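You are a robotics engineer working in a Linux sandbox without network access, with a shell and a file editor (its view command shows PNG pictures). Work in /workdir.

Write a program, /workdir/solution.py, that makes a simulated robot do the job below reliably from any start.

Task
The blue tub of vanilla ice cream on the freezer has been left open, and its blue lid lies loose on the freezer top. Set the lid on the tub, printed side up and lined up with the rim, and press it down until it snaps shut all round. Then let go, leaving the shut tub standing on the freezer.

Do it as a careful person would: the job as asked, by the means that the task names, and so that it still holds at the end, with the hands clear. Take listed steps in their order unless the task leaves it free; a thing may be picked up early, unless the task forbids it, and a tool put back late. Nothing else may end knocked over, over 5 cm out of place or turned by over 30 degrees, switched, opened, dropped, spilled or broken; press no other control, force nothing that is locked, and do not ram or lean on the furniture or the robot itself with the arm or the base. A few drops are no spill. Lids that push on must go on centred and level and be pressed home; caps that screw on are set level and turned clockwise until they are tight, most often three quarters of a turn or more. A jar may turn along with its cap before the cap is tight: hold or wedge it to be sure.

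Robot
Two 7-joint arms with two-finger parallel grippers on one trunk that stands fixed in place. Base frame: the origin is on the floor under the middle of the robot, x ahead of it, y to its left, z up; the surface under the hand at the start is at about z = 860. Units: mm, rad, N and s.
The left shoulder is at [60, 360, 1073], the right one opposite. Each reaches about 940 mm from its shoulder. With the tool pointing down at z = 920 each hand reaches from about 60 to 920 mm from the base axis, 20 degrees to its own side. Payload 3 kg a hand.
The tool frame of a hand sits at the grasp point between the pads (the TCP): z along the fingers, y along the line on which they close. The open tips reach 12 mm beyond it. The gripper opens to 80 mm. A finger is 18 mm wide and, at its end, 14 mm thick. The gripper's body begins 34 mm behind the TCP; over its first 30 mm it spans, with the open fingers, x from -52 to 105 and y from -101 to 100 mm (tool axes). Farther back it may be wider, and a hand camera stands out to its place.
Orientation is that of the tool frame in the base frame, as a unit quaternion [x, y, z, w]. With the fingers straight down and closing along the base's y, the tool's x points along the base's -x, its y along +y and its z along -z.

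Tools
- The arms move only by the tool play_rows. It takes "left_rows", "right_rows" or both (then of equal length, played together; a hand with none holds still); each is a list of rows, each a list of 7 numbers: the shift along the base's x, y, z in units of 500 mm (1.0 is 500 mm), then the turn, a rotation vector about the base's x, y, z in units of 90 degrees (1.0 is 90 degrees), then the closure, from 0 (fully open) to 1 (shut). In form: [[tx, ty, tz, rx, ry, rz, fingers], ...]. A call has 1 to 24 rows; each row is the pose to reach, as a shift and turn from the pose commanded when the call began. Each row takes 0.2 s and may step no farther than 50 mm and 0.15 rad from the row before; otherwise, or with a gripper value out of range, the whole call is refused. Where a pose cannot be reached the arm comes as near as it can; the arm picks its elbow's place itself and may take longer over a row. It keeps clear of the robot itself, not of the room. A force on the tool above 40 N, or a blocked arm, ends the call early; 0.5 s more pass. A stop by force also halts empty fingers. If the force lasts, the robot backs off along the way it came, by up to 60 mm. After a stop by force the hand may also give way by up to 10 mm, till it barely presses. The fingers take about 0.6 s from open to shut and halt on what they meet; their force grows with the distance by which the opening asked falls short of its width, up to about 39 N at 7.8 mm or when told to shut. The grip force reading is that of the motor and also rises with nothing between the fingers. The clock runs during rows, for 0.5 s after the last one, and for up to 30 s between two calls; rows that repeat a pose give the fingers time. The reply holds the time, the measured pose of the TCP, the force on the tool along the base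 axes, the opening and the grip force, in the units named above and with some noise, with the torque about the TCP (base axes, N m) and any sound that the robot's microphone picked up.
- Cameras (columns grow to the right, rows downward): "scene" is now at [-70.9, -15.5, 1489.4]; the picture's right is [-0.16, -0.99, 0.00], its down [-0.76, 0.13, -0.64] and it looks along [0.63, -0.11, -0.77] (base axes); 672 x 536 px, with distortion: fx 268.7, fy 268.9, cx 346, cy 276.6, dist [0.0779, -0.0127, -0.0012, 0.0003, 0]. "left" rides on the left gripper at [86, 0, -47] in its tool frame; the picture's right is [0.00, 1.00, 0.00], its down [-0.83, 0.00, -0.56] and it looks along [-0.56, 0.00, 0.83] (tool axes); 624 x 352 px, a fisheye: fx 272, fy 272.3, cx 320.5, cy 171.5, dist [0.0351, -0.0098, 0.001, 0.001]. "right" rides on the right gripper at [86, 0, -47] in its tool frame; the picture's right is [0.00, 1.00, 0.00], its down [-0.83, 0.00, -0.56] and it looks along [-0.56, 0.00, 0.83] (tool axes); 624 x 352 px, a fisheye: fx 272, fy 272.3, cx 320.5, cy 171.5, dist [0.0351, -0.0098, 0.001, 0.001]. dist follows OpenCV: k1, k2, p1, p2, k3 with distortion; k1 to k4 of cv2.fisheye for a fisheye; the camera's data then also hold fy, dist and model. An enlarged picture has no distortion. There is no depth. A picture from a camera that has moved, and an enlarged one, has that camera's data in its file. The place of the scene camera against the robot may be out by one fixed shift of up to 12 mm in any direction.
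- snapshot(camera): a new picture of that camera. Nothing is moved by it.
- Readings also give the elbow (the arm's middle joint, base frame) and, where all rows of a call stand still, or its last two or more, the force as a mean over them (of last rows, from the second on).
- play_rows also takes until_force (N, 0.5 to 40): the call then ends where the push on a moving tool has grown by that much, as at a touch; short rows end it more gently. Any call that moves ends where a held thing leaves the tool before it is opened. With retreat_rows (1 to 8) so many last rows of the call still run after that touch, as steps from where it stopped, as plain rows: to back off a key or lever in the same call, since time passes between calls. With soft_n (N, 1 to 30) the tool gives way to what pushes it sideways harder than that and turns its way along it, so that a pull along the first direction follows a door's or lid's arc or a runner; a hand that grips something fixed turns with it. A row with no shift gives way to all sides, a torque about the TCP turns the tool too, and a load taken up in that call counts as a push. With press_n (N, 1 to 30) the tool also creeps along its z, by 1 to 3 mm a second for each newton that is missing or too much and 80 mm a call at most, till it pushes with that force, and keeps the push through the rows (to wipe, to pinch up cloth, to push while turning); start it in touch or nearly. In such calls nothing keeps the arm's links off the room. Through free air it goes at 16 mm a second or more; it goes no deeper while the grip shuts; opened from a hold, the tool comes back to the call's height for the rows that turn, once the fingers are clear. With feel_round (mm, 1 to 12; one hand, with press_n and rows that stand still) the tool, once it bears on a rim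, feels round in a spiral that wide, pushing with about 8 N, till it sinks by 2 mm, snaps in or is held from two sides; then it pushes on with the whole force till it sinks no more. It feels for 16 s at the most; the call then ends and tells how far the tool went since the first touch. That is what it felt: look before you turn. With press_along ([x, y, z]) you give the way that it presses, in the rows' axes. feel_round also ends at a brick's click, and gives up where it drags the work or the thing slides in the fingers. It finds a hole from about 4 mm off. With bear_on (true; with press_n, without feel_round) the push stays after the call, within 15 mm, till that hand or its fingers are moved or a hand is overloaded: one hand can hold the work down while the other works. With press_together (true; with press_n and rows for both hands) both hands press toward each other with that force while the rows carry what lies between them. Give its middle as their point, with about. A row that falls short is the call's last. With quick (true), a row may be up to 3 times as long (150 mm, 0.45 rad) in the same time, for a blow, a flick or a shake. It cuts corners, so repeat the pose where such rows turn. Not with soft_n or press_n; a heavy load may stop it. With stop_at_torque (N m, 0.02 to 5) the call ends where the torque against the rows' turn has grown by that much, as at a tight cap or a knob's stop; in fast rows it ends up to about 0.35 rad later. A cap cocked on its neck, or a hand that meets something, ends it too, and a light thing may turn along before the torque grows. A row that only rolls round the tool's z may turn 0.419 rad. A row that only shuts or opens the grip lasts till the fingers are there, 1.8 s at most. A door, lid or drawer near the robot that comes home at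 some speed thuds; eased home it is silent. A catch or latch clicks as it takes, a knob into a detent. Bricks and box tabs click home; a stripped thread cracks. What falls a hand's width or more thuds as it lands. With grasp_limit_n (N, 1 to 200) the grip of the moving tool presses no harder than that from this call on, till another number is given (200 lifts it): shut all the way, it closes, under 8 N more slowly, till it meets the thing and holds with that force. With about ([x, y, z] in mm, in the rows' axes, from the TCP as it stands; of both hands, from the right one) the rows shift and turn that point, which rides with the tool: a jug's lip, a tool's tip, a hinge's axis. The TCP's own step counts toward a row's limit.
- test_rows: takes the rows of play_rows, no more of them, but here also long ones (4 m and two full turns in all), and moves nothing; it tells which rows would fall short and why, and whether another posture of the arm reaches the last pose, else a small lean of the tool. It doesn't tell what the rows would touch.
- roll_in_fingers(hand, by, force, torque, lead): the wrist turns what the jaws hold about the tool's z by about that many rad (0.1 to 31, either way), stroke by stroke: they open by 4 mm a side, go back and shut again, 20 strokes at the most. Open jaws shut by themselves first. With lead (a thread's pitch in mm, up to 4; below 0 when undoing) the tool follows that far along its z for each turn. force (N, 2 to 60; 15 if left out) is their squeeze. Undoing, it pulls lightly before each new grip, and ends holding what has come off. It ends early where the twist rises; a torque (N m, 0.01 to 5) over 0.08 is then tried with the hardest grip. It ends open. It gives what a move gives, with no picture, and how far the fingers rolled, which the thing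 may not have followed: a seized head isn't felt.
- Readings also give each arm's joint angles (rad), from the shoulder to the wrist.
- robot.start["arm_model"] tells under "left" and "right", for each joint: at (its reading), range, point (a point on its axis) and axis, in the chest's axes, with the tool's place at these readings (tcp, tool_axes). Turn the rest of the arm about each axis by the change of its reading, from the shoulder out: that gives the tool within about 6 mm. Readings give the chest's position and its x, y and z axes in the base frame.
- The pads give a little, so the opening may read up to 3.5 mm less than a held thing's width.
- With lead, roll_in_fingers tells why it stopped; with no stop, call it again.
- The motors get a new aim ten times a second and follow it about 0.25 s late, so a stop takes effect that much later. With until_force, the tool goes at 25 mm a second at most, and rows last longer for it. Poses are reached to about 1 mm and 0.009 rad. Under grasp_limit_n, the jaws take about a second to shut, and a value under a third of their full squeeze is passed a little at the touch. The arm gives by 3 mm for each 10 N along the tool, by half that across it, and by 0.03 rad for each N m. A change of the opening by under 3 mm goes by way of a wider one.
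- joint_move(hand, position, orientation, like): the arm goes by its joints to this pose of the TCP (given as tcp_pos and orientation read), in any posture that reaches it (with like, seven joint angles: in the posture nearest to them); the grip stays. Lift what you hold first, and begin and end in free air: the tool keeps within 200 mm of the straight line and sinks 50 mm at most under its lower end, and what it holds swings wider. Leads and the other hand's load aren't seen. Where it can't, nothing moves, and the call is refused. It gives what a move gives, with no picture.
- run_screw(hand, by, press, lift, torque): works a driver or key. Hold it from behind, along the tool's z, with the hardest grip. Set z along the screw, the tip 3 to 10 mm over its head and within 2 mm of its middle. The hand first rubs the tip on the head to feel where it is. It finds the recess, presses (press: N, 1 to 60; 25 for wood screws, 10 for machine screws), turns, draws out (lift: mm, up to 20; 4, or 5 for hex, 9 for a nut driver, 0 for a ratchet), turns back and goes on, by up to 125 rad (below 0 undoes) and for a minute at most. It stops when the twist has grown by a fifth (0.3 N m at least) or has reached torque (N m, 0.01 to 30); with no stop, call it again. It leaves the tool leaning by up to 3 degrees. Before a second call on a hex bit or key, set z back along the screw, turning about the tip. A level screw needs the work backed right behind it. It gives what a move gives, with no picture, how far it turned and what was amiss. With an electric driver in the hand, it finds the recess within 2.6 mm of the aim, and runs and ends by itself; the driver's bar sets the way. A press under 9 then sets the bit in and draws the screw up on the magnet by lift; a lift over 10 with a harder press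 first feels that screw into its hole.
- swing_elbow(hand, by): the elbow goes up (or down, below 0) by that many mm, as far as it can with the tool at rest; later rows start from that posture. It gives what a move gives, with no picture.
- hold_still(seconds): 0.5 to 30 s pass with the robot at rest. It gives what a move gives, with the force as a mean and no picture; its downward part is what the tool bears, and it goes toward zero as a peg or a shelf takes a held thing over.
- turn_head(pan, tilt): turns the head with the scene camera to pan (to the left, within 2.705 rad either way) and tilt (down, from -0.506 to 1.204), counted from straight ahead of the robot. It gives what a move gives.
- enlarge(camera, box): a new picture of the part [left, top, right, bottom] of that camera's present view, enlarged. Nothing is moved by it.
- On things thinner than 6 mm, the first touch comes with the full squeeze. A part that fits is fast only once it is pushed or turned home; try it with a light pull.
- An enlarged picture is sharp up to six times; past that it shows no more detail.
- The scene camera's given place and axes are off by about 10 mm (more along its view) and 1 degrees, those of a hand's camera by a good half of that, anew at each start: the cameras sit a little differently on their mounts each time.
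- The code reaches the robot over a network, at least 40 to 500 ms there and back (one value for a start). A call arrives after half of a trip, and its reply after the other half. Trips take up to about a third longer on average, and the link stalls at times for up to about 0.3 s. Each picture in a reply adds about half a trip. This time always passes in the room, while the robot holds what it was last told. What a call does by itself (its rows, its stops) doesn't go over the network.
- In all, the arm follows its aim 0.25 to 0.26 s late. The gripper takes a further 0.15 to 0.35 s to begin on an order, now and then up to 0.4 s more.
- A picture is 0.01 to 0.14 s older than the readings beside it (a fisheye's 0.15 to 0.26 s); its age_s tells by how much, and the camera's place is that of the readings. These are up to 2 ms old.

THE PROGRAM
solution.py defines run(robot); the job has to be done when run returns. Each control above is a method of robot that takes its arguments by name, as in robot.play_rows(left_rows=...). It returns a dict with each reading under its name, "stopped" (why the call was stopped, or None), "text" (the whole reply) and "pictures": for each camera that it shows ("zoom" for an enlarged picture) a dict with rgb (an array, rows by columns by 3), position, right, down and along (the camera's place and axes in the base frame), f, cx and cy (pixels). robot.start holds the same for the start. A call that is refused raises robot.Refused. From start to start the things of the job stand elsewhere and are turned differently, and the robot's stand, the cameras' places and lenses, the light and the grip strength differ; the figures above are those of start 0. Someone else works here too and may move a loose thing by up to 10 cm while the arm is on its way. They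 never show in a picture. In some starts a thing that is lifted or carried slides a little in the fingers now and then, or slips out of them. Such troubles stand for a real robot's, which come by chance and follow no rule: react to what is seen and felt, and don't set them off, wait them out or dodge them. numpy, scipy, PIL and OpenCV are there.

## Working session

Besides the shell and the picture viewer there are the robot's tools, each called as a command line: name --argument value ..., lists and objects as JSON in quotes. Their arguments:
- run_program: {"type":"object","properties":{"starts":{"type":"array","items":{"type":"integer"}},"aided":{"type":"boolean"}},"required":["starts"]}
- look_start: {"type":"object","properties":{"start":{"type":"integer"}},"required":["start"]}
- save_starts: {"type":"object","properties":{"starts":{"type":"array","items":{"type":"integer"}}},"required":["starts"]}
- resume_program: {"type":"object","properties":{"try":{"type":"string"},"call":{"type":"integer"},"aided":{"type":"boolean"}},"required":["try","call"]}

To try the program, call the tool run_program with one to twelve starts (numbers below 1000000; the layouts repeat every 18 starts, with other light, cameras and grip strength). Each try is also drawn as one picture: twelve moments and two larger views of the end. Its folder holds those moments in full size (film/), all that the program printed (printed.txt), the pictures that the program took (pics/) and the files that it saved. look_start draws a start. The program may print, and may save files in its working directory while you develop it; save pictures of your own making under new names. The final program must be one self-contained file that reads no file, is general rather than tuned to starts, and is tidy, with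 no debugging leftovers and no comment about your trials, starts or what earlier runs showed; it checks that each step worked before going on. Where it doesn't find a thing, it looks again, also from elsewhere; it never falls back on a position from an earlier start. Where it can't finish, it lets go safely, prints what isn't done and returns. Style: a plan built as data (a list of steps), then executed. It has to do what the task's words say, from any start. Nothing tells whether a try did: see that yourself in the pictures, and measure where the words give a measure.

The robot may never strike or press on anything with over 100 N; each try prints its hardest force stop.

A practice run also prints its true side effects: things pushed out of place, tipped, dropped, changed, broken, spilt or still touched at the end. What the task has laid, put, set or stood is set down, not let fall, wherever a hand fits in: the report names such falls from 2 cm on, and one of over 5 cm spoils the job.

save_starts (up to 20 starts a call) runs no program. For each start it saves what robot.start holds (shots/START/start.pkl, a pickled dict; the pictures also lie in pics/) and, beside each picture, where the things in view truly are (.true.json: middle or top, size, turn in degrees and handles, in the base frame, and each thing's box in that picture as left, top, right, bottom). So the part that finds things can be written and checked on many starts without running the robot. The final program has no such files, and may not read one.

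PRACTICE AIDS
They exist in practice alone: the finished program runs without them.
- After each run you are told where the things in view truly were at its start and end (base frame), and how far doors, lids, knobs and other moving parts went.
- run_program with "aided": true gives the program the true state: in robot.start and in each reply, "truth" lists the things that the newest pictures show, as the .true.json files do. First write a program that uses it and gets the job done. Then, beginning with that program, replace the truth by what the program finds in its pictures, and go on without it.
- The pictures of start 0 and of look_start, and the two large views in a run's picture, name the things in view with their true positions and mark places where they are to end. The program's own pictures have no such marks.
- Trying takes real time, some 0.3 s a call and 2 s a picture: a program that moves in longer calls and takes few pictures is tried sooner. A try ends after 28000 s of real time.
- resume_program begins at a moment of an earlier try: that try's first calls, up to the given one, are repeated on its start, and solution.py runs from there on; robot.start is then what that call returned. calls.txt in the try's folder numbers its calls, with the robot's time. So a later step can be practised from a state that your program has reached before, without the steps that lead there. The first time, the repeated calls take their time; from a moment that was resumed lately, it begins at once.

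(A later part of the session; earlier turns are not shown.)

```bash
cd /workdir && wc -l dev/main.py && sed -n 1,480p dev/main.py
```

```text
954 dev/main.py
"""Set the loose lid on the ice cream tub and press it shut.

The lid is wider than a gripper opens. It is therefore nudged to a place where both hands have room,
clamped between their fingertips, carried to the tub and pressed home. PLAN, at the end, lists the steps.

Units: mm, rad, N, in the base frame.
The pose of a thing is (x, y, z of its underside, yaw of its long axis).
The pose of a hand is (x, y, z of the front edge of its fingertips, yaw that it faces, lean that way).
"""
from collections import namedtuple
from contextlib import suppress
from heapq import heappop, heappush
from itertools import count, product

import cv2
import numpy as np
from scipy.ndimage import gaussian_filter1d
from scipy.optimize import least_squares
from scipy.spatial.transform import Rotation

rad = np.radians
UP = np.array([0., 0., 1.])

# The things. An outline is a rounded rectangle: half length, half width, height over the underside.
Ring = namedtuple('Ring', 'a b z')
ROUNDNESS = 3.92
LID_FOOT, LID_TOP = Ring(85., 57.3, 0.), Ring(85., 58.3, 8.4)
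ICE_CREAM, RIM_INSIDE, RIM = Ring(75.84, 51.89, 59.7), Ring(78.95, 53.69, 89.), Ring(81.5, 56.3, 89.)
WALL_FOOT, WALL_TOP = Ring(71.6, 47.7, 6.), Ring(78.7, 54.7, 71.)
RINGS = {'lid': (LID_FOOT, LID_TOP), 'tub': (ICE_CREAM, RIM_INSIDE)}
LID_THICKNESS = 9.4
SHUT_HEIGHT = 94.2
SEAT_HEIGHT = SHUT_HEIGHT - LID_THICKNESS
NOMINAL_SURFACE = 860.
HANDLE_HEIGHT = 42.

# The robot.
HANDS = ('left', 'right')
SIDE = {'left': 1, 'right': -1}
PARK = {hand: np.array([450., 330. * SIDE[hand], 1140., 0., 0.]) for hand in HANDS}
TIP = np.array([-9., 0., 12.4])
CAMERA = np.array([86., 0., -47.])
FINGER_WIDTH = 18.
FINGER_POINTS = [(x, s * y, z) for x in (-9, 9) for s in (-1, 1) for y, z in ((44, 12.4), (64, -15))]
BODY_POINTS = ([(x, y, -34) for x in (-33, 33) for y in range(-104, 105, 26)]
               + [(x, y, z) for x, z in ((-52, -45), (68, -30), (105, -30)) for y in (-20, 20)])
HULL = np.array(FINGER_POINTS + BODY_POINTS, float) - TIP
ARM_LENGTH, WRIST_HEIGHT, WRIST_OFFSET = 719., 210., 88.
WRIST_TWIST = rad(-195), rad(105)
ARMS_CROSSING = rad(68)

# The way of working. Heights are those of the fingertips over the surface.
OPENING = 60.
SPREAD, PINCHED = 1 - OPENING / 80, 1.
LEANS = rad([12, 22, 32])
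TIP_HEIGHT, TRAVEL_HEIGHT, LOOK_HEIGHT, CHECK_HEIGHT = 5., 140., 170., 200.
TOUCH_GAP, OPEN_GAP = 1.4, 9.
SQUEEZE = 12.
PRESS, HARD_PRESS = 8., 11.
PRESS_POINTS = (0, 0), (58, 34), (0, 38), (-58, 34), (-58, -34), (0, -38), (58, -34)
SEAT_TOLERANCE = 1.
LEAST_MARGIN, AMPLE_MARGIN, PUSH_TOLL = 4., 20., 6.
MAX_SETBACKS = 12


class Setback(Exception):
    """A step did not work. The job goes on at the step `resume`, or else at the step's own fallback."""

    def __init__(self, why, resume=None):
        super().__init__(why)
        self.resume = resume


# ---------------------------------------------------------------- geometry

def heading(yaw):
    yaw = np.asarray(yaw, float)
    return np.stack([np.cos(yaw), np.sin(yaw), 0 * yaw], -1)


def wrap(angle, period=2 * np.pi):
    return (angle + period / 2) % period - period / 2


def turned(points, yaw):
    return points[..., :1] * heading(yaw) + points[..., 1:2] * heading(yaw + np.pi / 2) + points[..., 2:3] * UP


def place(pose, points):
    return pose[..., :3] + turned(points, pose[..., 3])


def local(pose, points):
    return turned(points - pose[..., :3], -pose[..., 3])


def at_height(pose, z):
    pose = np.array(pose, float)
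    pose[..., 2] = z
    return pose


def apart(one, other):
    """The farthest that a point of a thing's outline lies from its place in the other pose."""
    return np.hypot(*(one - other)[:2]) + LID_TOP.a * abs(wrap(one[3] - other[3], np.pi))


def level(points, ring):
    """1 on the ring, less inside, more outside."""
    return (np.abs(points[..., 0] / ring.a) ** ROUNDNESS + np.abs(points[..., 1] / ring.b) ** ROUNDNESS) ** (1 / ROUNDNESS)


def outline(ring, number=120):
    points = heading(np.linspace(0, 2 * np.pi, number, endpoint=False)) * [ring.a, ring.b, 0]
    return points / level(points, ring)[:, None] + ring.z * UP


def tool_axes(pose):
    ahead, lean = heading(pose[..., 3]), pose[..., 4:5]
    return np.stack([-np.cos(lean) * ahead - np.sin(lean) * UP, heading(pose[..., 3] + np.pi / 2),
                     np.sin(lean) * ahead - np.cos(lean) * UP], -2)


def tool_frame(pose):
    axes = tool_axes(pose)
    return pose[:3] - TIP @ axes, Rotation.from_matrix(axes.T)


def hand_pose(tip, yaw, lean=0.):
    return np.stack(np.broadcast_arrays(tip[..., 0], tip[..., 1], tip[..., 2], yaw, lean), -1)


def viewpoint(target, yaw, lean, distance, sideways=0.):
    """A hand pose whose camera has the target in the free part of its picture."""
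    pose, slant = np.array([0., 0., 0., yaw, lean]), rad(24) + lean
    eye = target - distance * (np.sin(slant) * heading(yaw) - np.cos(slant) * UP) + sideways * heading(yaw + np.pi / 2)
    return hand_pose(eye + (TIP - CAMERA) @ tool_axes(pose), yaw, lean)


class Contact:
    """The two spread fingertips of a hand on the lid's edge, at the side or corner that faces `normal`."""

    def __init__(self, normal):
        self.normal = normal
        edge = at_height(outline(LID_TOP, 2400), 0)
        edge = edge[np.argsort(-edge @ heading(normal))]
        across = edge @ heading(normal + np.pi / 2)
        across = across[:np.argmax(np.maximum.accumulate(across) - np.minimum.accumulate(across) >= OPENING) + 1]
        self.middle = (edge[np.argmin(across)] + edge[np.argmax(across)]) / 2
        self.bearing = np.arctan2(self.middle[1], self.middle[0])
        self.at_corner = abs(np.sin(2 * normal)) > .5

    def clamp(self, lid, gap, leans=(LEANS[0], LEANS[0])):
        """The poses of both hands, here and opposite, each `gap` short of the lid. They squeeze toward each other."""
        standoff = max(gap, TOUCH_GAP) * heading(self.normal) + min(gap - TOUCH_GAP, 0) * heading(self.bearing)
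        out = turned(self.middle + standoff, lid[..., 3])
        middle, yaw = lid[..., :3] + TIP_HEIGHT * UP, lid[..., 3] + self.normal
        return {'left': hand_pose(middle + out, yaw - np.pi, leans[0]), 'right': hand_pose(middle - out, yaw, leans[1])}

    def uncrossed(self, lid):
        """The same pose of the lid, given half turns till this contact lies on the robot's left."""
        lid = np.array(lid, float)
        square = np.arctan2(lid[..., 1], lid[..., 0]) + np.pi / 2 - self.bearing
        lid[..., 3] = square + wrap(lid[..., 3] - square, np.pi)
        return lid


# ---------------------------------------------------------------- vision

Edges = namedtuple('Edges', 'view index points pixels normals')
Sighting = namedtuple('Sighting', 'pose support')


class View:
    """A picture of a hand camera. `mount` is that camera's correction: a turn (0.01 rad), then a shift."""

    def __init__(self, picture, mount):
        self.picture, self.mount = picture, mount
        rgb = cv2.GaussianBlur(picture['rgb'].astype(np.float32), (0, 0), .6)
        light = rgb.sum(2)
        self.tint = np.log(((rgb[..., 0] + rgb[..., 1]) / 2 + 6) / (rgb[..., 2] + 6))
        self.tint -= np.median(self.tint[light >= min(150, np.median(light))])
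        self.shade = np.log(light + 18)
        self.tint[light < 12] = self.shade[light < 12] = np.nan
        self.axes = np.array([picture['right'], picture['down'], picture['along']])

    def eye(self):
        return self.picture['position'] + self.mount[3:] @ self.axes

    def project(self, points):
        picture = self.picture
        ray = (points - self.eye()) @ (cv2.Rodrigues(self.mount[:3] / 100)[0] @ self.axes).T
        off_axis = np.hypot(ray[..., 0], ray[..., 1]) + 1e-9
        angle = np.arctan2(off_axis, ray[..., 2])
        scale = angle * np.polyval([*picture['dist'][::-1], 1], angle ** 2) / off_axis
        return ray[..., :2] * scale[..., None] * [picture['f'], picture['fy']] + [picture['cx'], picture['cy']]


def sample(layer, pixels):
    return cv2.remap(layer, np.clip(pixels, -9, 9999).astype(np.float32), None, cv2.INTER_LINEAR, borderValue=np.nan)


def grid(xs, ys):
    return np.stack(np.meshgrid(xs, ys, [0.], indexing='ij'), -1)[:, :, 0]


def blobs(view, kind, z, number=2, cell=4.):
    """Rough poses of what has the colour and size of the lid, or of the ice cream in the tub."""
    ring = LID_TOP if kind == 'lid' else ICE_CREAM
    area = grid(np.arange(250, 1100, cell), np.arange(-700, 700, cell))
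    tint = np.nan_to_num(sample(view.tint, view.project(area + (z + ring.z) * UP)))
    mask = (tint < -.4 if kind == 'lid' else (tint > .17) & (tint < .65)).astype(np.float32)
    patch, yaws, scores = grid(*[cell * np.arange(-28, 29)] * 2), rad(np.arange(0, 180, 10)), []
    for yaw in yaws:
        size = level(turned(patch, -yaw), ring)
        inside, outside = (size < .95) & (size > (.7 if kind == 'lid' else 0)), (size > 1.07) & (size < 1.3)
        scores.append(cv2.filter2D(mask, -1, inside / inside.sum() - outside / outside.sum()))
    scores = np.array(scores)
    for _ in range(number):
        turn, i, j = np.unravel_index(np.argmax(scores), scores.shape)
        if scores[turn, i, j] < .25:
            return
        yield np.r_[area[i, j, :2], z, yaws[turn]]
        scores[:, max(i - 15, 0):i + 16, max(j - 15, 0):j + 16] = 0


def find_edges(view, kind, pose, reach):
    """The colour edges within `reach` pixels of the thing's outline as it would look at this pose."""
    eye, steps, found = local(pose, view.eye()), np.arange(-reach - 4, reach + 4.01, .25), []
    for ring, other in (RINGS[kind], RINGS[kind][::-1]):
        points = outline(ring)
        behind = level(eye + (points - eye) * (eye[2] - other.z) / (eye[2] - ring.z), other)
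        pixels = view.project(place(pose, points))
        normals = (np.roll(pixels, -1, 0) - np.roll(pixels, 1, 0))[:, ::-1] * [1, -1]
        normals *= np.sum(normals * (view.project(place(pose, points * [1.01, 1.01, 1])) - pixels), 1)[:, None]
        normals /= np.linalg.norm(normals, axis=1)[:, None] + 1e-12
        profile = sample(view.tint, pixels[:, None] + normals[:, None] * steps[:, None]) * (-1 if kind == 'lid' else 1)
        good = np.isfinite(profile).all(1)
        profile = np.nan_to_num(profile)
        fall = -gaussian_filter1d(profile, 3, axis=1, order=1)
        row, peak = np.arange(len(points)), np.argmax(fall[:, 16:-16], 1) + 16
        before, top, after = (fall[row, peak + k] for k in (-1, 0, 1))
        inside, outside = profile[row, peak - 10], profile[row, peak + 10]
        good &= (top > before) & (top > after)
        if kind == 'lid':
            good &= (behind > 1.003) & (inside - outside > .3) & (outside < .35)
        else:
            good &= (behind < .98) & (inside - outside > .1) & (outside > -.12) & (inside > .2)
        offset = steps[peak[good]] + .125 * (before - after)[good] / (before - 2 * top + after)[good]
        found.append((row[good], points[good], pixels[good] + normals[good] * offset[:, None], normals[good]))
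    return Edges(view, *map(np.concatenate, zip(*found)))


def misfit(edges, pose):
    return np.sum((edges.view.project(place(pose, edges.points)) - edges.pixels) * edges.normals, 1)


def fit(views, kind, guess, reaches=(18, 8, 3), slack=.01):
    """Fits the outline to the pictures, z to within about `slack`. Support is the share of it that was seen."""
    pose = guess
    for reach in reaches:
        edges = [find_edges(view, kind, pose, reach) for view in views]
        if sum(len(e.index) for e in edges) < 15:
            return Sighting(guess, 0.)
        pose = least_squares(lambda p: np.concatenate([misfit(e, p) for e in edges] + [(p[2:3] - guess[2]) / slack]),
                             pose, loss='soft_l1', f_scale=reach / 6, x_scale=[1, 1, min(slack, 1), .01]).x
    seen = np.concatenate([e.index[np.abs(misfit(e, pose)) < 1.2] for e in edges])
    return Sighting(pose, len(set(seen)) / 120)


def detect(views, kind, heights, slack=.01, needed=.6):
    """The pose of the lid or the tub at one of these heights, wherever the pictures show it, or None."""
    sightings = [fit(views, kind, guess, slack=slack) for view, z in product(views, heights) for guess in blobs(view, kind, z)]
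    best = max(sightings, key=lambda s: s.support, default=Sighting(None, 0.))
    return best.pose if best.support >= needed else None


def likeness(before, now, tub):
    """How alike two pictures show the wall of a tub at this pose: near 1 if it has stayed there."""
    wall = np.linspace(outline(WALL_FOOT), outline(WALL_TOP), 14)
    outward = np.cross(np.gradient(wall, axis=1), UP)
    sight = local(tub, now.eye()) - wall
    facing = np.sum(outward * sight, -1) > .25 * np.linalg.norm(outward, axis=-1) * np.linalg.norm(sight, axis=-1)
    points = place(tub, wall[facing])[None]
    values = np.array([[sample(layer, view.project(points))[0] for layer in (view.tint, view.shade)] for view in (before, now)])
    values = values[..., np.isfinite(values).all((0, 1))]
    return np.corrcoef((values - values.mean(-1, keepdims=True)).reshape(2, -1))[0, 1]


def adjust(sightings, things, mounts):
    """Fits the camera mounts (in place), the things' poses and the surface height to all sightings at once."""
    def unpack(x):
        mounts['left'][:], mounts['right'][:] = x[:6], x[6:12]
        return {'lid': np.insert(x[12:15], 2, x[18]), 'tub': np.insert(x[15:18], 2, x[18])}

    def residuals(x):
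        poses = unpack(x)
        return np.concatenate([misfit(e, poses[kind]) for kind, e in edges] + [x[:12] * .03, (x[18:] - NOMINAL_SURFACE) / 10])

    x = np.r_[mounts['left'], mounts['right'], np.delete(things['lid'], 2), np.delete(things['tub'], 2), NOMINAL_SURFACE]
    edges = [(kind, find_edges(view, kind, np.r_[pose[:3], things[kind][3] + wrap(pose[3] - things[kind][3], np.pi)], 3))
             for view, kind, pose in sightings]
    for scale in (2, .5, .3):
        x = least_squares(residuals, x, loss='soft_l1', f_scale=scale, x_scale='jac', max_nfev=40).x
        things = unpack(x)
        edges = [(kind, find_edges(view, kind, things[kind], 3)) for view, kind, _ in sightings]
    return things


def find_ledge(views, middle):
    """The flat strip that the things are on, between the nearest long straight line on either side of `middle`.

    Returns a pose on its front edge that faces inward and its depth, or None."""
    xs, ys = np.arange(-340., 340., 2.), np.arange(-440., 441., 10.)
    area = grid(xs, ys) + middle
    slopes = [np.abs(np.gradient(sample(view.shade, view.project(area)), axis=0)) for view in views]
    slope = np.ma.median(np.ma.masked_invalid(slopes), axis=0).filled(0)
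    yaws = rad(np.arange(-25, 25.1, .5))
    lines = [np.median([np.interp(xs - y * np.tan(yaw), xs, column) for y, column in zip(ys, slope.T)], axis=0) for yaw in yaws]
    best = np.argmax(np.max(lines, axis=1))
    marked = xs[lines[best] > .03]
    front, back = marked[marked < -30], marked[marked > -30]
    if not len(front) or not len(back):
        return None
    return np.r_[middle + [front.max(), 0, 0], yaws[best]], (back.min() - front.max()) * np.cos(yaws[best])


# ---------------------------------------------------------------- planning

GRIPS = [Contact(rad(normal)) for normal in (0, 45, -45, 90)]
Push = namedtuple('Push', 'hand path away lid margin')
# Pushes that the lid follows steadily: the side pushed and the slant of the lid's way (degrees), then
# for each 100 mm of that way the lid's turn (degrees) and the fingertips' slip along the side (mm).
STEADY_PUSHES = ((0, 0, 0, 0), (0, 15, 0, 0),
                 (45, -30, 0, 0), (45, -15, 0, 0), (45, 0, -14, 0), (45, 15, -28, 0),
                 (90, 0, 0, 0), (90, 0, 14, 0), (90, 0, 28, 0), (90, 7, 0, 13), (90, 4, -25, 19))


def push_patterns():
    """All steady pushes in the lid's frame: along each the lid's poses and the contact's middle, then its normal."""
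    mirrored = {((side + sign * normal) % 360, *(sign * value for value in rest))
                for normal, *rest in STEADY_PUSHES for side in (0, 180) for sign in (1, -1)}
    lengths, patterns = np.arange(0., 151., 15.), []
    for normal, slant, bend, slip in sorted(mirrored):
        turn = rad(bend) * lengths / 100
        shift = heading(rad(normal + 180 + slant) + turn / 2) * (lengths * np.sinc(turn / 2 / np.pi))[:, None]
        middles = Contact(rad(normal)).middle + np.outer(slip * lengths / 100, heading(rad(normal - 90)))
        patterns.append((np.c_[shift, turn], middles, rad(normal)))
    return [np.array(part) for part in zip(*patterns)]


class Planner:
    """Knows where the arms reach and where the hands have room. All margins are in mm; above 0 is possible."""

    def __init__(self, start):
        self.shoulder = {hand: np.add(start['chest position'], start['arm_model'][hand]['point'][0]) for hand in HANDS}
        self.patterns = push_patterns()
        self.surface = NOMINAL_SURFACE
        self.tub = self.grips = self.ledge = self.depth = self.home = None

    def reach(self, hand, pose):
        axes = tool_axes(pose)
        arm = pose[..., :3] - (TIP + WRIST_HEIGHT * UP) @ axes - self.shoulder[hand]
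        along = np.sum(arm * axes[..., 2, :], -1)
        stretch = np.hypot(np.sqrt(np.sum(arm ** 2, -1) - along ** 2) - WRIST_OFFSET, along)
        twist = SIDE[hand] * (pose[..., 3] - np.arctan2(arm[..., 1], arm[..., 0]))
        return np.min([ARM_LENGTH - 8 - stretch, 200 * (twist - WRIST_TWIST[0]), 200 * (WRIST_TWIST[1] - twist)], axis=0)

    def from_tub(self, points):
        points = local(self.tub, points)
        return np.hypot(points[..., 0], points[..., 1]) * (1 - 1 / np.maximum(level(points, RIM), 1e-6))

    def clearance(self, pose):
        """Of a hand near the surface: from the tub, and from handles that may stand behind the ledge."""
        points = pose[..., None, :3] + HULL @ tool_axes(pose)
        body = local(self.ledge, points[..., len(FINGER_POINTS):, :])
        handles = np.where(body[..., 2] < HANDLE_HEIGHT, self.depth + 25 - body[..., 0], np.inf)
        return np.minimum(self.from_tub(points).min(-1) - 4, handles.min(-1))

    def room(self, lid):
        """Of the lid: from the ledge's front, from its back, from straying sideways, and from the tub."""
        edge, middle = place(lid[..., None, :], outline(LID_TOP, 16)), local(self.ledge, lid[..., :3])
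        return np.stack([middle[..., 0] - 75, self.depth - 8 - local(self.ledge, edge)[..., 0].max(-1),
                         150 - np.abs(middle[..., 1] - local(self.ledge, self.home[:3])[1]), self.from_tub(edge).min(-1) - 15], -1)

    def crossing(self, grip, lid):
        square = np.arctan2(lid[..., 1], lid[..., 0]) + np.pi / 2
        return 200 * (ARMS_CROSSING - np.maximum(*(np.abs(lid[..., 3] + angle - square) for angle in (grip.normal, grip.bearing))))

    def at_ledge(self, grip, lid):
        """The margin for clamping the lid on the surface and lifting it."""
        lid = grip.uncrossed(lid)
        margins = [self.crossing(grip, lid)]
        for hand, pose in grip.clamp(lid, OPEN_GAP).items():
            margins += [self.clearance(pose), self.reach(hand, pose), self.reach(hand, at_height(pose, self.surface + TRAVEL_HEIGHT))]
        return np.min(margins, axis=0)

    def at_tub(self, grip):
        """The margin for setting the lid on the tub, and the least lean of each hand that gives it ample reach."""
        lid = grip.uncrossed(self.tub)
        margins, leans = [self.crossing(grip, lid)], []
        for hand, poses in grip.clamp(lid, OPEN_GAP, (LEANS, LEANS)).items():
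            reach = np.minimum(*(self.reach(hand, at_height(poses, self.surface + z)) for z in (SEAT_HEIGHT, LOOK_HEIGHT)))
            choice = np.argmax(np.minimum(reach, 15))
            margins.append(reach[choice])
            leans.append(LEANS[choice])
        return min(margins), np.array(leans)

    def set_tub(self, tub):
        """Notes the grips that can set the lid on the tub, but for those that are much tighter than the best."""
        self.tub = tub
        margins = [self.at_tub(grip)[0] for grip in GRIPS]
        self.grips = [grip for grip, margin in zip(GRIPS, margins) if margin > max(0, min(max(margins), 15) - 5)]

    def readiness(self, lid):
        """The margin, up to an ample one, that the best of those grips has for taking the lid."""
        return np.minimum(np.max([self.at_ledge(grip, lid) for grip in self.grips or GRIPS], axis=0), AMPLE_MARGIN)

    def pushes(self, lid):
        """The pushes that can be made from here, each with the hand and the way round that suit it best."""
        moves, middles, normals = self.patterns
        lids = np.concatenate([place(lid, moves[..., :3]), lid[3] + moves[..., 3:]], -1)
        normals = lids[..., 3] + normals[:, None]
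        tips, outward = place(lids, middles) + TIP_HEIGHT * UP, heading(normals)
        allowed = np.all(self.room(lids) >= np.minimum(self.room(lid) - 1, 0), -1)
        options = []
        for backward in (False, True):
            paths = hand_pose(tips + outward * (TOUCH_GAP + backward * FINGER_WIDTH), normals + (0 if backward else np.pi))
            standoff = paths + np.pad(outward, ((0, 0), (0, 0), (0, 2))) * (OPEN_GAP - TOUCH_GAP)
            clear = np.where(allowed, self.clearance(standoff), -1)
            for hand in HANDS:
                natural = SIDE[hand] * rad(-70)
                unwind = np.zeros_like(paths)
                unwind[..., 3] = natural + wrap(paths[:, :1, 3] - natural) - paths[:, :1, 3]
                reach = self.reach(hand, at_height(standoff + unwind, self.surface + TRAVEL_HEIGHT))
                margin = np.minimum.accumulate(np.minimum(clear, reach), axis=1)
                options.append((hand, paths + unwind, margin))
        margins = np.array([margin for _, _, margin in options])
        choice, margin = np.argmax(np.minimum(margins, 40) + np.array([0, 3, 0, 3])[:, None, None], 0), margins.max(0)
        return [Push(options[choice[i, k]][0], options[choice[i, k]][1][i, :k + 1], outward[i, [0, k]], lids[i, k], margin[i, k])
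                for i, k in zip(*np.nonzero(margin > 3)) if k > 0]

    def next_push(self, lid):
        """The first push of the best series that makes room for a grip, or None if no series is worth making."""
        def merit(lids):
            margin = self.readiness(lids)
            return np.where(margin > LEAST_MARGIN, margin, -np.inf)

        queue, order, visited, best, choice = [(0., 0, lid, None)], count(1), set(), merit(lid), None
        while queue and (np.isinf(best) or len(visited) < 150 and AMPLE_MARGIN - queue[0][0] - PUSH_TOLL > best):
            spent, _, pose, first = heappop(queue)
            cell = tuple(np.round([pose[0] / 20, pose[1] / 20, wrap(pose[3], np.pi) / .2]))
            if cell in visited:
                continue
            visited.add(cell)
            pushes = self.pushes(pose)
            for push, gain in zip(pushes, merit(np.reshape([push.lid for push in pushes], (-1, 4)))):
                cost = spent + PUSH_TOLL + .3 * len(push.path) + .4 * max(0, 15 - push.margin)
                if gain - cost > best:
                    best, choice = gain - cost, first or push
                heappush(queue, (cost, next(order), push.lid, first or push))
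        return choice

    def resting_place(self, grip):
        """Where to lay the lid down from this grip, best so that a grip fit for the tub can take it again."""
        spots = place(self.ledge, grid(np.arange(80, self.depth - 60, 15), local(self.ledge, self.home[:3])[1] + np.arange(-140, 141, 20)))
        lids = np.array([[*spot, yaw] for spot in spots.reshape(-1, 3) for yaw in rad(np.arange(0, 180, 10))])
        margin = np.minimum(self.at_ledge(grip, lids), self.room(lids).min(-1) + 10)
        score = 10 * np.minimum(margin, 10) + np.maximum(self.readiness(lids), -80)
        return grip.uncrossed(lids[np.argmax(score)])


# ---------------------------------------------------------------- arms

class Arms:
    """Moves the hands through poses and keeps what was commanded, measured and heard."""

    def __init__(self, robot):
        self.robot, self.reply = robot, robot.start
        self.pose = {hand: np.zeros(5) for hand in HANDS}
```

```bash
cd /workdir && sed -n 480,1000p dev/main.py
```

```text
        self.pose = {hand: np.zeros(5) for hand in HANDS}
        self.aim, self.closure, self.snapped = {}, dict.fromkeys(HANDS, SPREAD), False
        for hand in HANDS:
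            self.adopt(hand)

    def measured(self, hand):
        axes = Rotation.from_quat(self.reply[hand + '_orientation']).as_matrix().T
        yaw = self.pose[hand][3] + wrap(np.arctan2(-axes[1, 0], axes[1, 1]) - self.pose[hand][3])
        return np.r_[self.reply[hand + '_tcp_pos'] + TIP @ axes, yaw, np.arcsin(-axes[0, 2])]

    def force(self, hand):
        return np.array(self.reply.get(hand + '_mean force', self.reply[hand + '_contact_force']))

    def adopt(self, hand):
        """Counts the next move from the measured pose, which takes out what the hand is off by."""
        self.pose[hand] = self.measured(hand)
        self.aim[hand] = np.array(self.reply[hand + '_tcp_pos']), Rotation.from_quat(self.reply[hand + '_orientation'])

    def rows(self, hand, poses):
        position, orientation = self.aim[hand]
        return [[*(p - position) / 500, *(r * orientation.inv()).as_rotvec() / (np.pi / 2), self.closure[hand]]
                for p, r in map(tool_frame, poses)]

    def play(self, path, until_force=None, press_n=None):
        """Plays a list of {hand: pose}. Returns whether the rows were ended by `until_force`."""
        options = {name: value for name, value in (('until_force', until_force), ('press_n', press_n)) if value}
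        for first in range(0, len(path), 22):
            part = path[first:first + 22]
            rows = {hand + '_rows': self.rows(hand, [poses[hand] for poses in part]) for hand in part[0]}
            self.reply = self.robot.play_rows(**rows, **options)
            self.snapped |= any('heard' in line and 'snap' in line for line in self.reply['text'].splitlines())
            for hand, pose in part[-1].items():
                self.pose[hand], self.aim[hand] = pose, tool_frame(pose)
            astray = max(np.linalg.norm((self.measured(hand) - pose)[:3]) for hand, pose in part[-1].items()) > 12
            if self.reply['stopped'] or astray:
                for hand in part[0]:
                    self.adopt(hand)
                if until_force and 'as was asked' in (self.reply['stopped'] or ''):
                    return True
                raise Setback(self.reply['stopped'] or 'a hand did not reach its place')
        return False

    def move(self, goals, step=45., hold=0, until_force=None):
        ways = {hand: goal - self.pose[hand] for hand, goal in goals.items()}
        rows = int(max(np.ceil(max(np.linalg.norm(way[:3]) / step, np.abs(way[3:]).sum() / .11, 1)) for way in ways.values()))
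        return self.play([{hand: self.pose[hand] + way * min(k / rows, 1) for hand, way in ways.items()}
                          for k in range(1, rows + hold + 1)], until_force)

    def rest(self):
        self.reply = self.robot.hold_still(seconds=.7)

    def settle(self, goals):
        for hand in goals:
            self.adopt(hand)
        self.move(goals, step=8.)

    def rise(self, z):
        low = {hand: at_height(pose, z) for hand, pose in self.pose.items() if pose[2] < z - 3}
        if low:
            self.move(low, step=30.)

    def travel(self, goals, z):
        """Goes to poses high up, by way of height z. A hand without a goal is parked."""
        self.rise(z)
        parked = {hand: pose for hand, pose in PARK.items()
                  if (hand not in goals or len(goals) > 1) and not np.allclose(self.pose[hand], pose)}
        if parked:
            self.move(parked)
        if len(goals) > 1:
            self.move({hand: np.r_[(goal[:3] + PARK[hand][:3]) / 2, goal[3:]] for hand, goal in goals.items()})
        if goals:
            self.move(goals)


class Hold:
    """The lid clamped between the hands. Its pose follows from where the fingertips are measured to be."""

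    def __init__(self, arms, grip, lid, leans):
        self.arms, self.grip, self.command, self.leans = arms, grip, lid, leans
        self.gap, self.tilt = OPEN_GAP, 0.
        self.offset, self.rise_at_rest = np.zeros(4), 0.

    def goals(self, command, leans):
        poses = self.grip.clamp(command, self.gap, leans)
        return {hand: at_height(pose, pose[2] + SIDE[hand] * self.tilt / 2) for hand, pose in poses.items()}

    def span(self):
        return (self.arms.measured('left') - self.arms.measured('right'))[:3]

    def between(self):
        middle, span = sum(map(self.arms.measured, HANDS))[:3] / 2, self.span()
        return np.r_[middle, self.command[3] + wrap(np.arctan2(span[1], span[0]) - self.grip.bearing - self.command[3])]

    def squeeze(self):
        return (self.arms.force('left') - self.arms.force('right')) @ self.span() / np.linalg.norm(self.span()) / 2

    def lid(self):
        between = self.between()
        return np.r_[place(between, self.offset[:3]), between[3] + self.offset[3]]

    def set_gap(self, gap):
        self.gap = gap
        self.arms.move(self.goals(self.command, self.leans), step=2., hold=2)

    def close(self):
        """Squeezes. Returns whether the lid is between the fingertips as expected.

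        Held by its corners the lid centres itself; held by its sides it stays where it was seen along them."""
        self.set_gap(0.)
        while self.squeeze() < SQUEEZE - 1.5 and self.gap > -8:
            self.set_gap(self.gap - min(2., (SQUEEZE - self.squeeze()) / 3))
        between, across = self.between(), heading(self.grip.bearing + np.pi / 2)
        self.offset[2] = self.command[2] - between[2]
        if not self.grip.at_corner:
            self.offset += np.r_[across * (across @ local(between, self.command[:3])), self.command[3] - between[3]]
        self.rise_at_rest = self.span()[2]
        slack = np.hypot(*self.span()[:2]) / 2 - np.linalg.norm(self.grip.middle) - TOUCH_GAP
        return self.squeeze() > SQUEEZE / 2 and abs(slack) < 2

    def shift(self, target, leans=None, step=25., until_force=None):
        """One move of the lid toward the target that also levels it and restores the squeeze."""
        start, first_leans = self.command, self.leans
        way, self.leans = target - self.lid(), first_leans if leans is None else leans
        self.tilt -= self.span()[2] - self.rise_at_rest
        self.gap += np.clip((self.squeeze() - SQUEEZE) / 6, -1, 1)
        rows = int(max(1, np.linalg.norm(way[:3]) / step + abs(way[3]) / .08 + np.abs(self.leans - first_leans).max() / .06) + .99)
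        shares = np.minimum(np.arange(1, rows + 3) / rows, 1)
        self.command = start + way
        return self.arms.play([self.goals(start + s * way, first_leans + s * (self.leans - first_leans)) for s in shares], until_force)

    def carry(self, target, leans=None, exact=False):
        """Takes the lid to the target in stages. Returns whether it is still held."""
        start, first_leans = self.lid(), self.leans
        stages = int(np.linalg.norm((target - start)[:3]) / 150 + abs((target - start)[3]) / .6) + 1
        for share in np.arange(1, stages + 1) / stages:
            self.shift(start + share * (target - start), None if leans is None else first_leans + share * (leans - first_leans))
            if self.squeeze() < 1.5:
                return False
        for _ in range(4 if exact else 0):
            if apart(self.lid(), target) > .35 or abs(self.span()[2] - self.rise_at_rest) > .8:
                self.shift(target)
        return True


# ---------------------------------------------------------------- the job

class Job:
    """What is known so far, and the steps. Each step checks its outcome and raises a Setback if that is wrong."""

    def __init__(self, robot):
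        self.robot, self.arms, self.planner = robot, Arms(robot), Planner(robot.start)
        self.mounts = {hand: np.zeros(6) for hand in HANDS}
        self.things, self.sightings, self.hover_views = {}, [], []
        self.grip, self.hold, self.lifted, self.press_depth = None, None, False, PRESS

    @property
    def surface(self):
        return self.planner.surface

    def note(self, kind, pose):
        self.things[kind] = pose
        if kind == 'tub':
            self.planner.set_tub(pose)

    def travel(self, goals):
        self.arms.travel(goals, self.surface + TRAVEL_HEIGHT)

    def view(self, hand):
        return View(self.robot.snapshot(camera=hand)['pictures'][hand], self.mounts[hand])

    def views(self, hands=HANDS):
        """Fresh pictures. A picture is older than the pose that comes with it, so the arms first come to rest."""
        self.arms.rest()
        return [self.view(hand) for hand in hands]

    def lookouts(self, target):
        """Poses to look from: round the target if there is one, then all along the freezer top."""
        def round_about(point, distance, turns):
            first = 'left' if point[1] > 0 else 'right'
            for hand, turn in product(sorted(HANDS, key=lambda hand: hand != first), turns):
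                pose = viewpoint(point, -SIDE[hand] * rad(turn), rad(10), distance)
                if self.planner.reach(hand, pose) > 0:
                    yield hand, pose

        if target is not None:
            yield from round_about(target[:3] + 30 * UP, 280, (0, 75))
        for y in (-150, 150, -400, 400):
            yield from round_about(np.array([680., y, self.surface]), 380, (0,))

    def look_for(self, kinds, slack=.01):
        """Looks from one place after another till all the kinds have been seen, or the lid is seen on the tub."""
        missing = list(kinds)
        heights = {'tub': [self.surface], 'lid': [self.surface] + [self.surface + RIM.z - 2] * self.lifted}
        while missing:
            wanted = missing[0]
            for hand, pose in self.lookouts(self.things.get(wanted)):
                self.travel({hand: pose})
                views = self.views([hand])
                for kind in list(missing):
                    found = detect(views, kind, heights[kind], slack)
                    if found is not None:
                        self.note(kind, found)
                        missing.remove(kind)
                        if kind == 'lid' and self.on_rim():
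                            return
                if wanted not in missing:
                    break
            else:
                raise Setback(f'the {wanted} was not found')

    def on_rim(self):
        return self.things['lid'][2] > self.surface + RIM.z / 2

    def touch(self, hand, pose, clear, below):
        """Lowers the hand from `clear` over the pose to at most `below` under it. Returns the height of a touch."""
        self.arms.move({hand: at_height(pose, pose[2] + clear)}, step=30.)
        if self.arms.move({hand: at_height(pose, pose[2] - below)}, step=1., until_force=2.5):
            return self.arms.measured(hand)[2]
        return None

    def poke_pose(self, point, hand):
        """The pose of an upright hand with its pinched fingertips on the point."""
        yaw = np.arctan2(*(point - self.planner.shoulder[hand])[1::-1])
        return hand_pose(point + FINGER_WIDTH / 2 * heading(yaw), yaw)

    def nearer_hand(self, point):
        return max(HANDS, key=lambda hand: self.planner.reach(hand, self.poke_pose(point, hand)))

    def carry(self, target, leans=None, exact=False):
        if not self.hold.carry(target, leans, exact):
            self.hold = None
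            raise Setback('the lid has left the fingers', 'make room')

    def release(self):
        hold, self.hold = self.hold, None
        self.note('lid', hold.lid())
        hold.set_gap(OPEN_GAP)
        self.arms.rise(self.surface + TRAVEL_HEIGHT)

    def let_go(self):
        """Lays a held lid down on the ledge."""
        if self.hold:
            spot, z = self.planner.resting_place(self.grip), self.surface + TRAVEL_HEIGHT - TIP_HEIGHT
            if self.hold.lid()[2] > self.surface + 10:
                self.carry(at_height(self.hold.lid(), z))
                self.carry(at_height(spot, z), LEANS[[0, 0]])
                self.carry(at_height(spot, self.surface + 8))
                self.hold.shift(spot, step=1.5)
            self.release()

    # The steps.

    def find_things(self):
        self.things = {}
        if self.arms.reply is self.robot.start:
            for hand, kind in product(HANDS, RINGS):
                found = detect([View(self.robot.start['pictures'][hand], self.mounts[hand])], kind, [self.surface], 20., .5)
                if found is not None:
                    self.note(kind, found)
        self.look_for([kind for kind in RINGS if kind not in self.things], 20.)

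    def calibrate(self):
        """Both cameras look at the things from several sides; their mounts are fitted so that all views agree."""
        targets = {'tub': self.things['tub'][:3] + 70 * UP, 'lid': self.things['lid'][:3] + 30 * UP}
        self.sightings = []
        for hand, own, other in (('left', 'tub', 'lid'), ('right', 'lid', 'tub')):
            for kind, turn, lean, distance, sideways in ((own, 0, 0, 225, -90), (own, -20, -10, 260, 0), (own, 0, 5, 225, 90),
                                                         (other, 35, 20, 280, 0), (own, 90, 18, 230, 0)):
                pose = viewpoint(targets[kind], -SIDE[hand] * rad(turn), rad(lean), distance, SIDE[hand] * sideways)
                while self.planner.reach(hand, pose) < 0:
                    pose[:2] += .02 * (self.planner.shoulder[hand] - pose[:3])[:2]
                self.travel({hand: pose})
                view, = self.views([hand])
                found = {kind: detect([view], kind, [self.surface], 20., .5) for kind in RINGS}
                self.sightings += [(view, kind, pose) for kind, pose in found.items() if pose is not None]
        for hand in HANDS:
            if len({view for view, _, _ in self.sightings if view.mount is self.mounts[hand]}) < 4:
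                raise Setback(f'the {hand} camera saw too little of the things')
        self.fit_cameras()

    def fit_cameras(self):
        things = adjust(self.sightings, self.things, self.mounts)
        refits = [(view, kind, fit([view], kind, things[kind], (3,))) for view, kind, _ in self.sightings]
        agreed = [kind for _, kind, seen in refits if seen.support > .4 and apart(seen.pose, things[kind]) < 2.5]
        if len(agreed) < len(refits) - 1 or len(set(agreed)) < 2:
            for mount in self.mounts.values():
                mount[:] = 0
            raise Setback('the pictures do not agree on where the things are')
        self.planner.surface = things['lid'][2]
        for kind, pose in things.items():
            self.note(kind, pose)

    def survey(self):
        """Finds the front and the back of the ledge that the things are on."""
        ledge = find_ledge({view for view, _, _ in self.sightings}, (self.things['lid'] + self.things['tub'])[:3] / 2)
        if ledge is None or ledge[1] < 150:
            raise Setback('the edges of the freezer top were not found')
        self.planner.ledge, self.planner.depth, self.planner.home = *ledge, self.things['lid']

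    def make_room(self):
        """Nudges the lid till both hands can clamp it with a grip that also reaches the tub."""
        self.let_go()
        self.arms.closure = dict.fromkeys(HANDS, SPREAD)
        for _ in range(9):
            self.look_for(RINGS)
            if self.on_rim():
                raise Setback('the lid lies on the tub', 'work the lid into its seat')
            if not self.planner.grips:
                raise Setback('the tub is out of reach of the two hands')
            push = self.planner.next_push(self.things['lid'])
            if push is None:
                break
            self.nudge(push)
        self.grip = max(self.planner.grips, key=lambda grip: self.planner.at_ledge(grip, self.things['lid']))
        if self.planner.at_ledge(self.grip, self.things['lid']) < LEAST_MARGIN:
            raise Setback('the hands have no room beside the lid')

    def nudge(self, push):
        start, end = (pose + np.r_[away, 0, 0] * (OPEN_GAP - TOUCH_GAP) for pose, away in zip(push.path[[0, -1]], push.away))
        self.travel({push.hand: at_height(start, self.surface + TRAVEL_HEIGHT)})
        self.descend({push.hand: start})
        self.arms.play([{push.hand: pose} for pose in push.path], until_force=10)
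        self.arms.move({push.hand: self.arms.pose[push.hand] + end - push.path[-1]})
        self.note('lid', push.lid)

    def descend(self, goals):
        """Lowers the hands beside the lid, feeling for what may be in the way."""
        near = {hand: at_height(pose, pose[2] + 12) for hand, pose in goals.items()}
        if not self.arms.move(near, step=10., until_force=6):
            self.arms.settle(near)
            if not self.arms.move(goals, step=3., until_force=4):
                return
        raise Setback('a hand met something beside the lid')

    def take_lid(self):
        """Clamps the lid and lifts it, from the freezer top or else from where it has missed its seat on the rim."""
        lid, on_rim = self.grip.uncrossed(self.things['lid']), self.on_rim()
        leans = self.planner.at_tub(self.grip)[1] if on_rim else LEANS[[0, 0]]
        high = self.surface + (CHECK_HEIGHT if on_rim else TRAVEL_HEIGHT) - TIP_HEIGHT
        self.arms.closure = dict.fromkeys(HANDS, SPREAD)
        self.travel(self.grip.clamp(at_height(lid, high), OPEN_GAP, leans))
        lid, support = fit(self.views(), 'lid', lid, (8, 3, 3), 3. if on_rim else .01)
        if support < .5 or not (on_rim or self.planner.at_ledge(self.grip, lid) > 0):
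            raise Setback('the lid is no longer where it was')
        self.arms.move(self.grip.clamp(at_height(lid, high), OPEN_GAP, leans))
        self.descend(self.grip.clamp(lid, OPEN_GAP, leans))
        self.arms.settle(self.grip.clamp(lid, OPEN_GAP / 2, leans))
        hold = Hold(self.arms, self.grip, lid, leans)
        if not hold.close():
            hold.set_gap(OPEN_GAP)
            raise Setback('the fingertips did not close on the lid')
        self.hold, self.lifted = hold, True
        self.carry(at_height(lid, self.surface + TRAVEL_HEIGHT - TIP_HEIGHT))

    def over_tub(self, height, exact=False):
        margin, leans = self.planner.at_tub(self.grip)
        if margin < 0:
            raise Setback('the tub now stands out of reach of this grip', 'make room')
        self.carry(self.grip.uncrossed(at_height(self.things['tub'], self.surface + height)), leans, exact)

    def bring_lid(self):
        """Hovers over the tub, following it till it is seen right under the lid."""
        height = LOOK_HEIGHT - TIP_HEIGHT
        self.carry(at_height(self.hold.lid(), self.surface + height - 25))
        for _ in range(5):
            self.over_tub(height)
            views, before = self.views(), self.things['tub']
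            seen = fit(views, 'tub', before, (8, 3, 3))
            tub = seen.pose if seen.support > .5 else detect(views, 'tub', [self.surface], needed=.4)
            if tub is None:
                raise Setback('the tub is not in sight of the hands', 'make room')
            self.note('tub', tub)
            if apart(tub, before) < 4:
                self.hover_views = views
                return
        raise Setback('the tub does not stay in its place')

    def check_tub(self):
        if not all(likeness(before, now, self.things['tub']) > .75 for before, now in zip(self.hover_views, self.views())):
            raise Setback('the tub is no longer under the lid')

    def set_lid(self):
        self.over_tub(RIM.z + 12)
        self.over_tub(RIM.z + 4, exact=True)
        self.check_tub()
        self.hold.shift(self.grip.uncrossed(at_height(self.things['tub'], self.surface + SEAT_HEIGHT + .8)), step=1.5)
        self.check_tub()
        self.release()

    def finger_on_lid(self, x=0., y=0.):
        """The nearer hand, and its pose with pinched fingertips on this point of the shut lid."""
        lid = at_height(self.things['lid'], self.surface + SHUT_HEIGHT)
        hand = self.nearer_hand(lid[:3])
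        return hand, self.poke_pose(place(lid, np.array([x, y, 0.])), hand)

    def seat_lid(self):
        """Feels the lid's height. While it rides on the rim, a fingertip rubs it round in circles so that it drops in."""
        self.look_for(['lid'])
        if not self.on_rim():
            raise Setback('the lid is not on the tub', 'make room')
        if apart(self.things['lid'], self.things['tub']) > 12 and not self.arms.snapped:
            raise Setback('the lid lies askew on the tub', 'take the lid')
        hand, pose = self.finger_on_lid()
        self.arms.closure[hand] = PINCHED
        self.travel({hand: at_height(pose, self.surface + TRAVEL_HEIGHT)})
        for radius in (5, 8, 0):
            z = self.touch(hand, pose, 10, 4)
            if z is None:
                raise Setback('the lid was not felt on the tub')
            if z < pose[2] + SEAT_TOLERANCE:
                return
            if radius:
                circle = [np.r_[radius * heading(angle), 0, 0] for angle in np.linspace(0, 2 * np.pi, 20)]
                self.arms.play([{hand: self.arms.pose[hand] + step} for step in circle + [0, 0]], press_n=4)
                self.arms.adopt(hand)
        raise Setback('the lid rides on the rim', 'take the lid')

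    def press_shut(self):
        """Presses on the middle of the lid and all round it, feeling that it is down and listening for the snap."""
        for x, y in PRESS_POINTS:
            hand, pose = self.finger_on_lid(x, y)
            self.arms.move({hand: at_height(self.arms.pose[hand], pose[2] + 10)})
            self.arms.move({hand: at_height(pose, pose[2] + 10)})
            self.arms.move({hand: at_height(pose, pose[2] - self.press_depth)}, step=1.5, hold=3)
            if self.arms.measured(hand)[2] > pose[2] + SEAT_TOLERANCE or self.arms.force(hand)[2] < 6:
                raise Setback('the lid is not down all round')
        if not self.arms.snapped:
            self.press_depth = HARD_PRESS
            raise Setback('no snap was heard')

    def check_lid(self):
        self.look_for(['lid'])
        if not self.on_rim():
            raise Setback('the lid is not on the tub', 'make room')

    def withdraw(self):
        self.let_go()
        self.travel({})


Step = namedtuple('Step', 'name action fallback')
PLAN = [
    Step('find the things', Job.find_things, 'find the things'),
    Step('calibrate the cameras', Job.calibrate, 'find the things'),
    Step('survey the freezer top', Job.survey, 'find the things'),
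    Step('make room', Job.make_room, 'make room'),
    Step('take the lid', Job.take_lid, 'make room'),
    Step('bring the lid over the tub', Job.bring_lid, 'bring the lid over the tub'),
    Step('set the lid on the rim', Job.set_lid, 'bring the lid over the tub'),
    Step('work the lid into its seat', Job.seat_lid, 'work the lid into its seat'),
    Step('press the lid shut', Job.press_shut, 'work the lid into its seat'),
    Step('see that the tub stands shut', Job.check_lid, 'see that the tub stands shut'),
    Step('take the hands away', Job.withdraw, 'take the hands away'),
]


def run(robot):
    job, names = Job(robot), [step.name for step in PLAN]
    index = setbacks = 0
    while index < len(PLAN) and setbacks < MAX_SETBACKS:
        step = PLAN[index]
        try:
            step.action(job)
            index += 1
        except (Setback, robot.Refused) as trouble:
            print(f'Could not {step.name}: {trouble}')
            index = names.index(getattr(trouble, 'resume', None) or step.fallback)
            setbacks += 1
    if index == len(PLAN):
        print('The tub is shut.')
        return
    print('Not done: ' + ', '.join(names[index:-1]))
    for _ in range(2):
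        with suppress(Setback, robot.Refused):
            job.withdraw()
```

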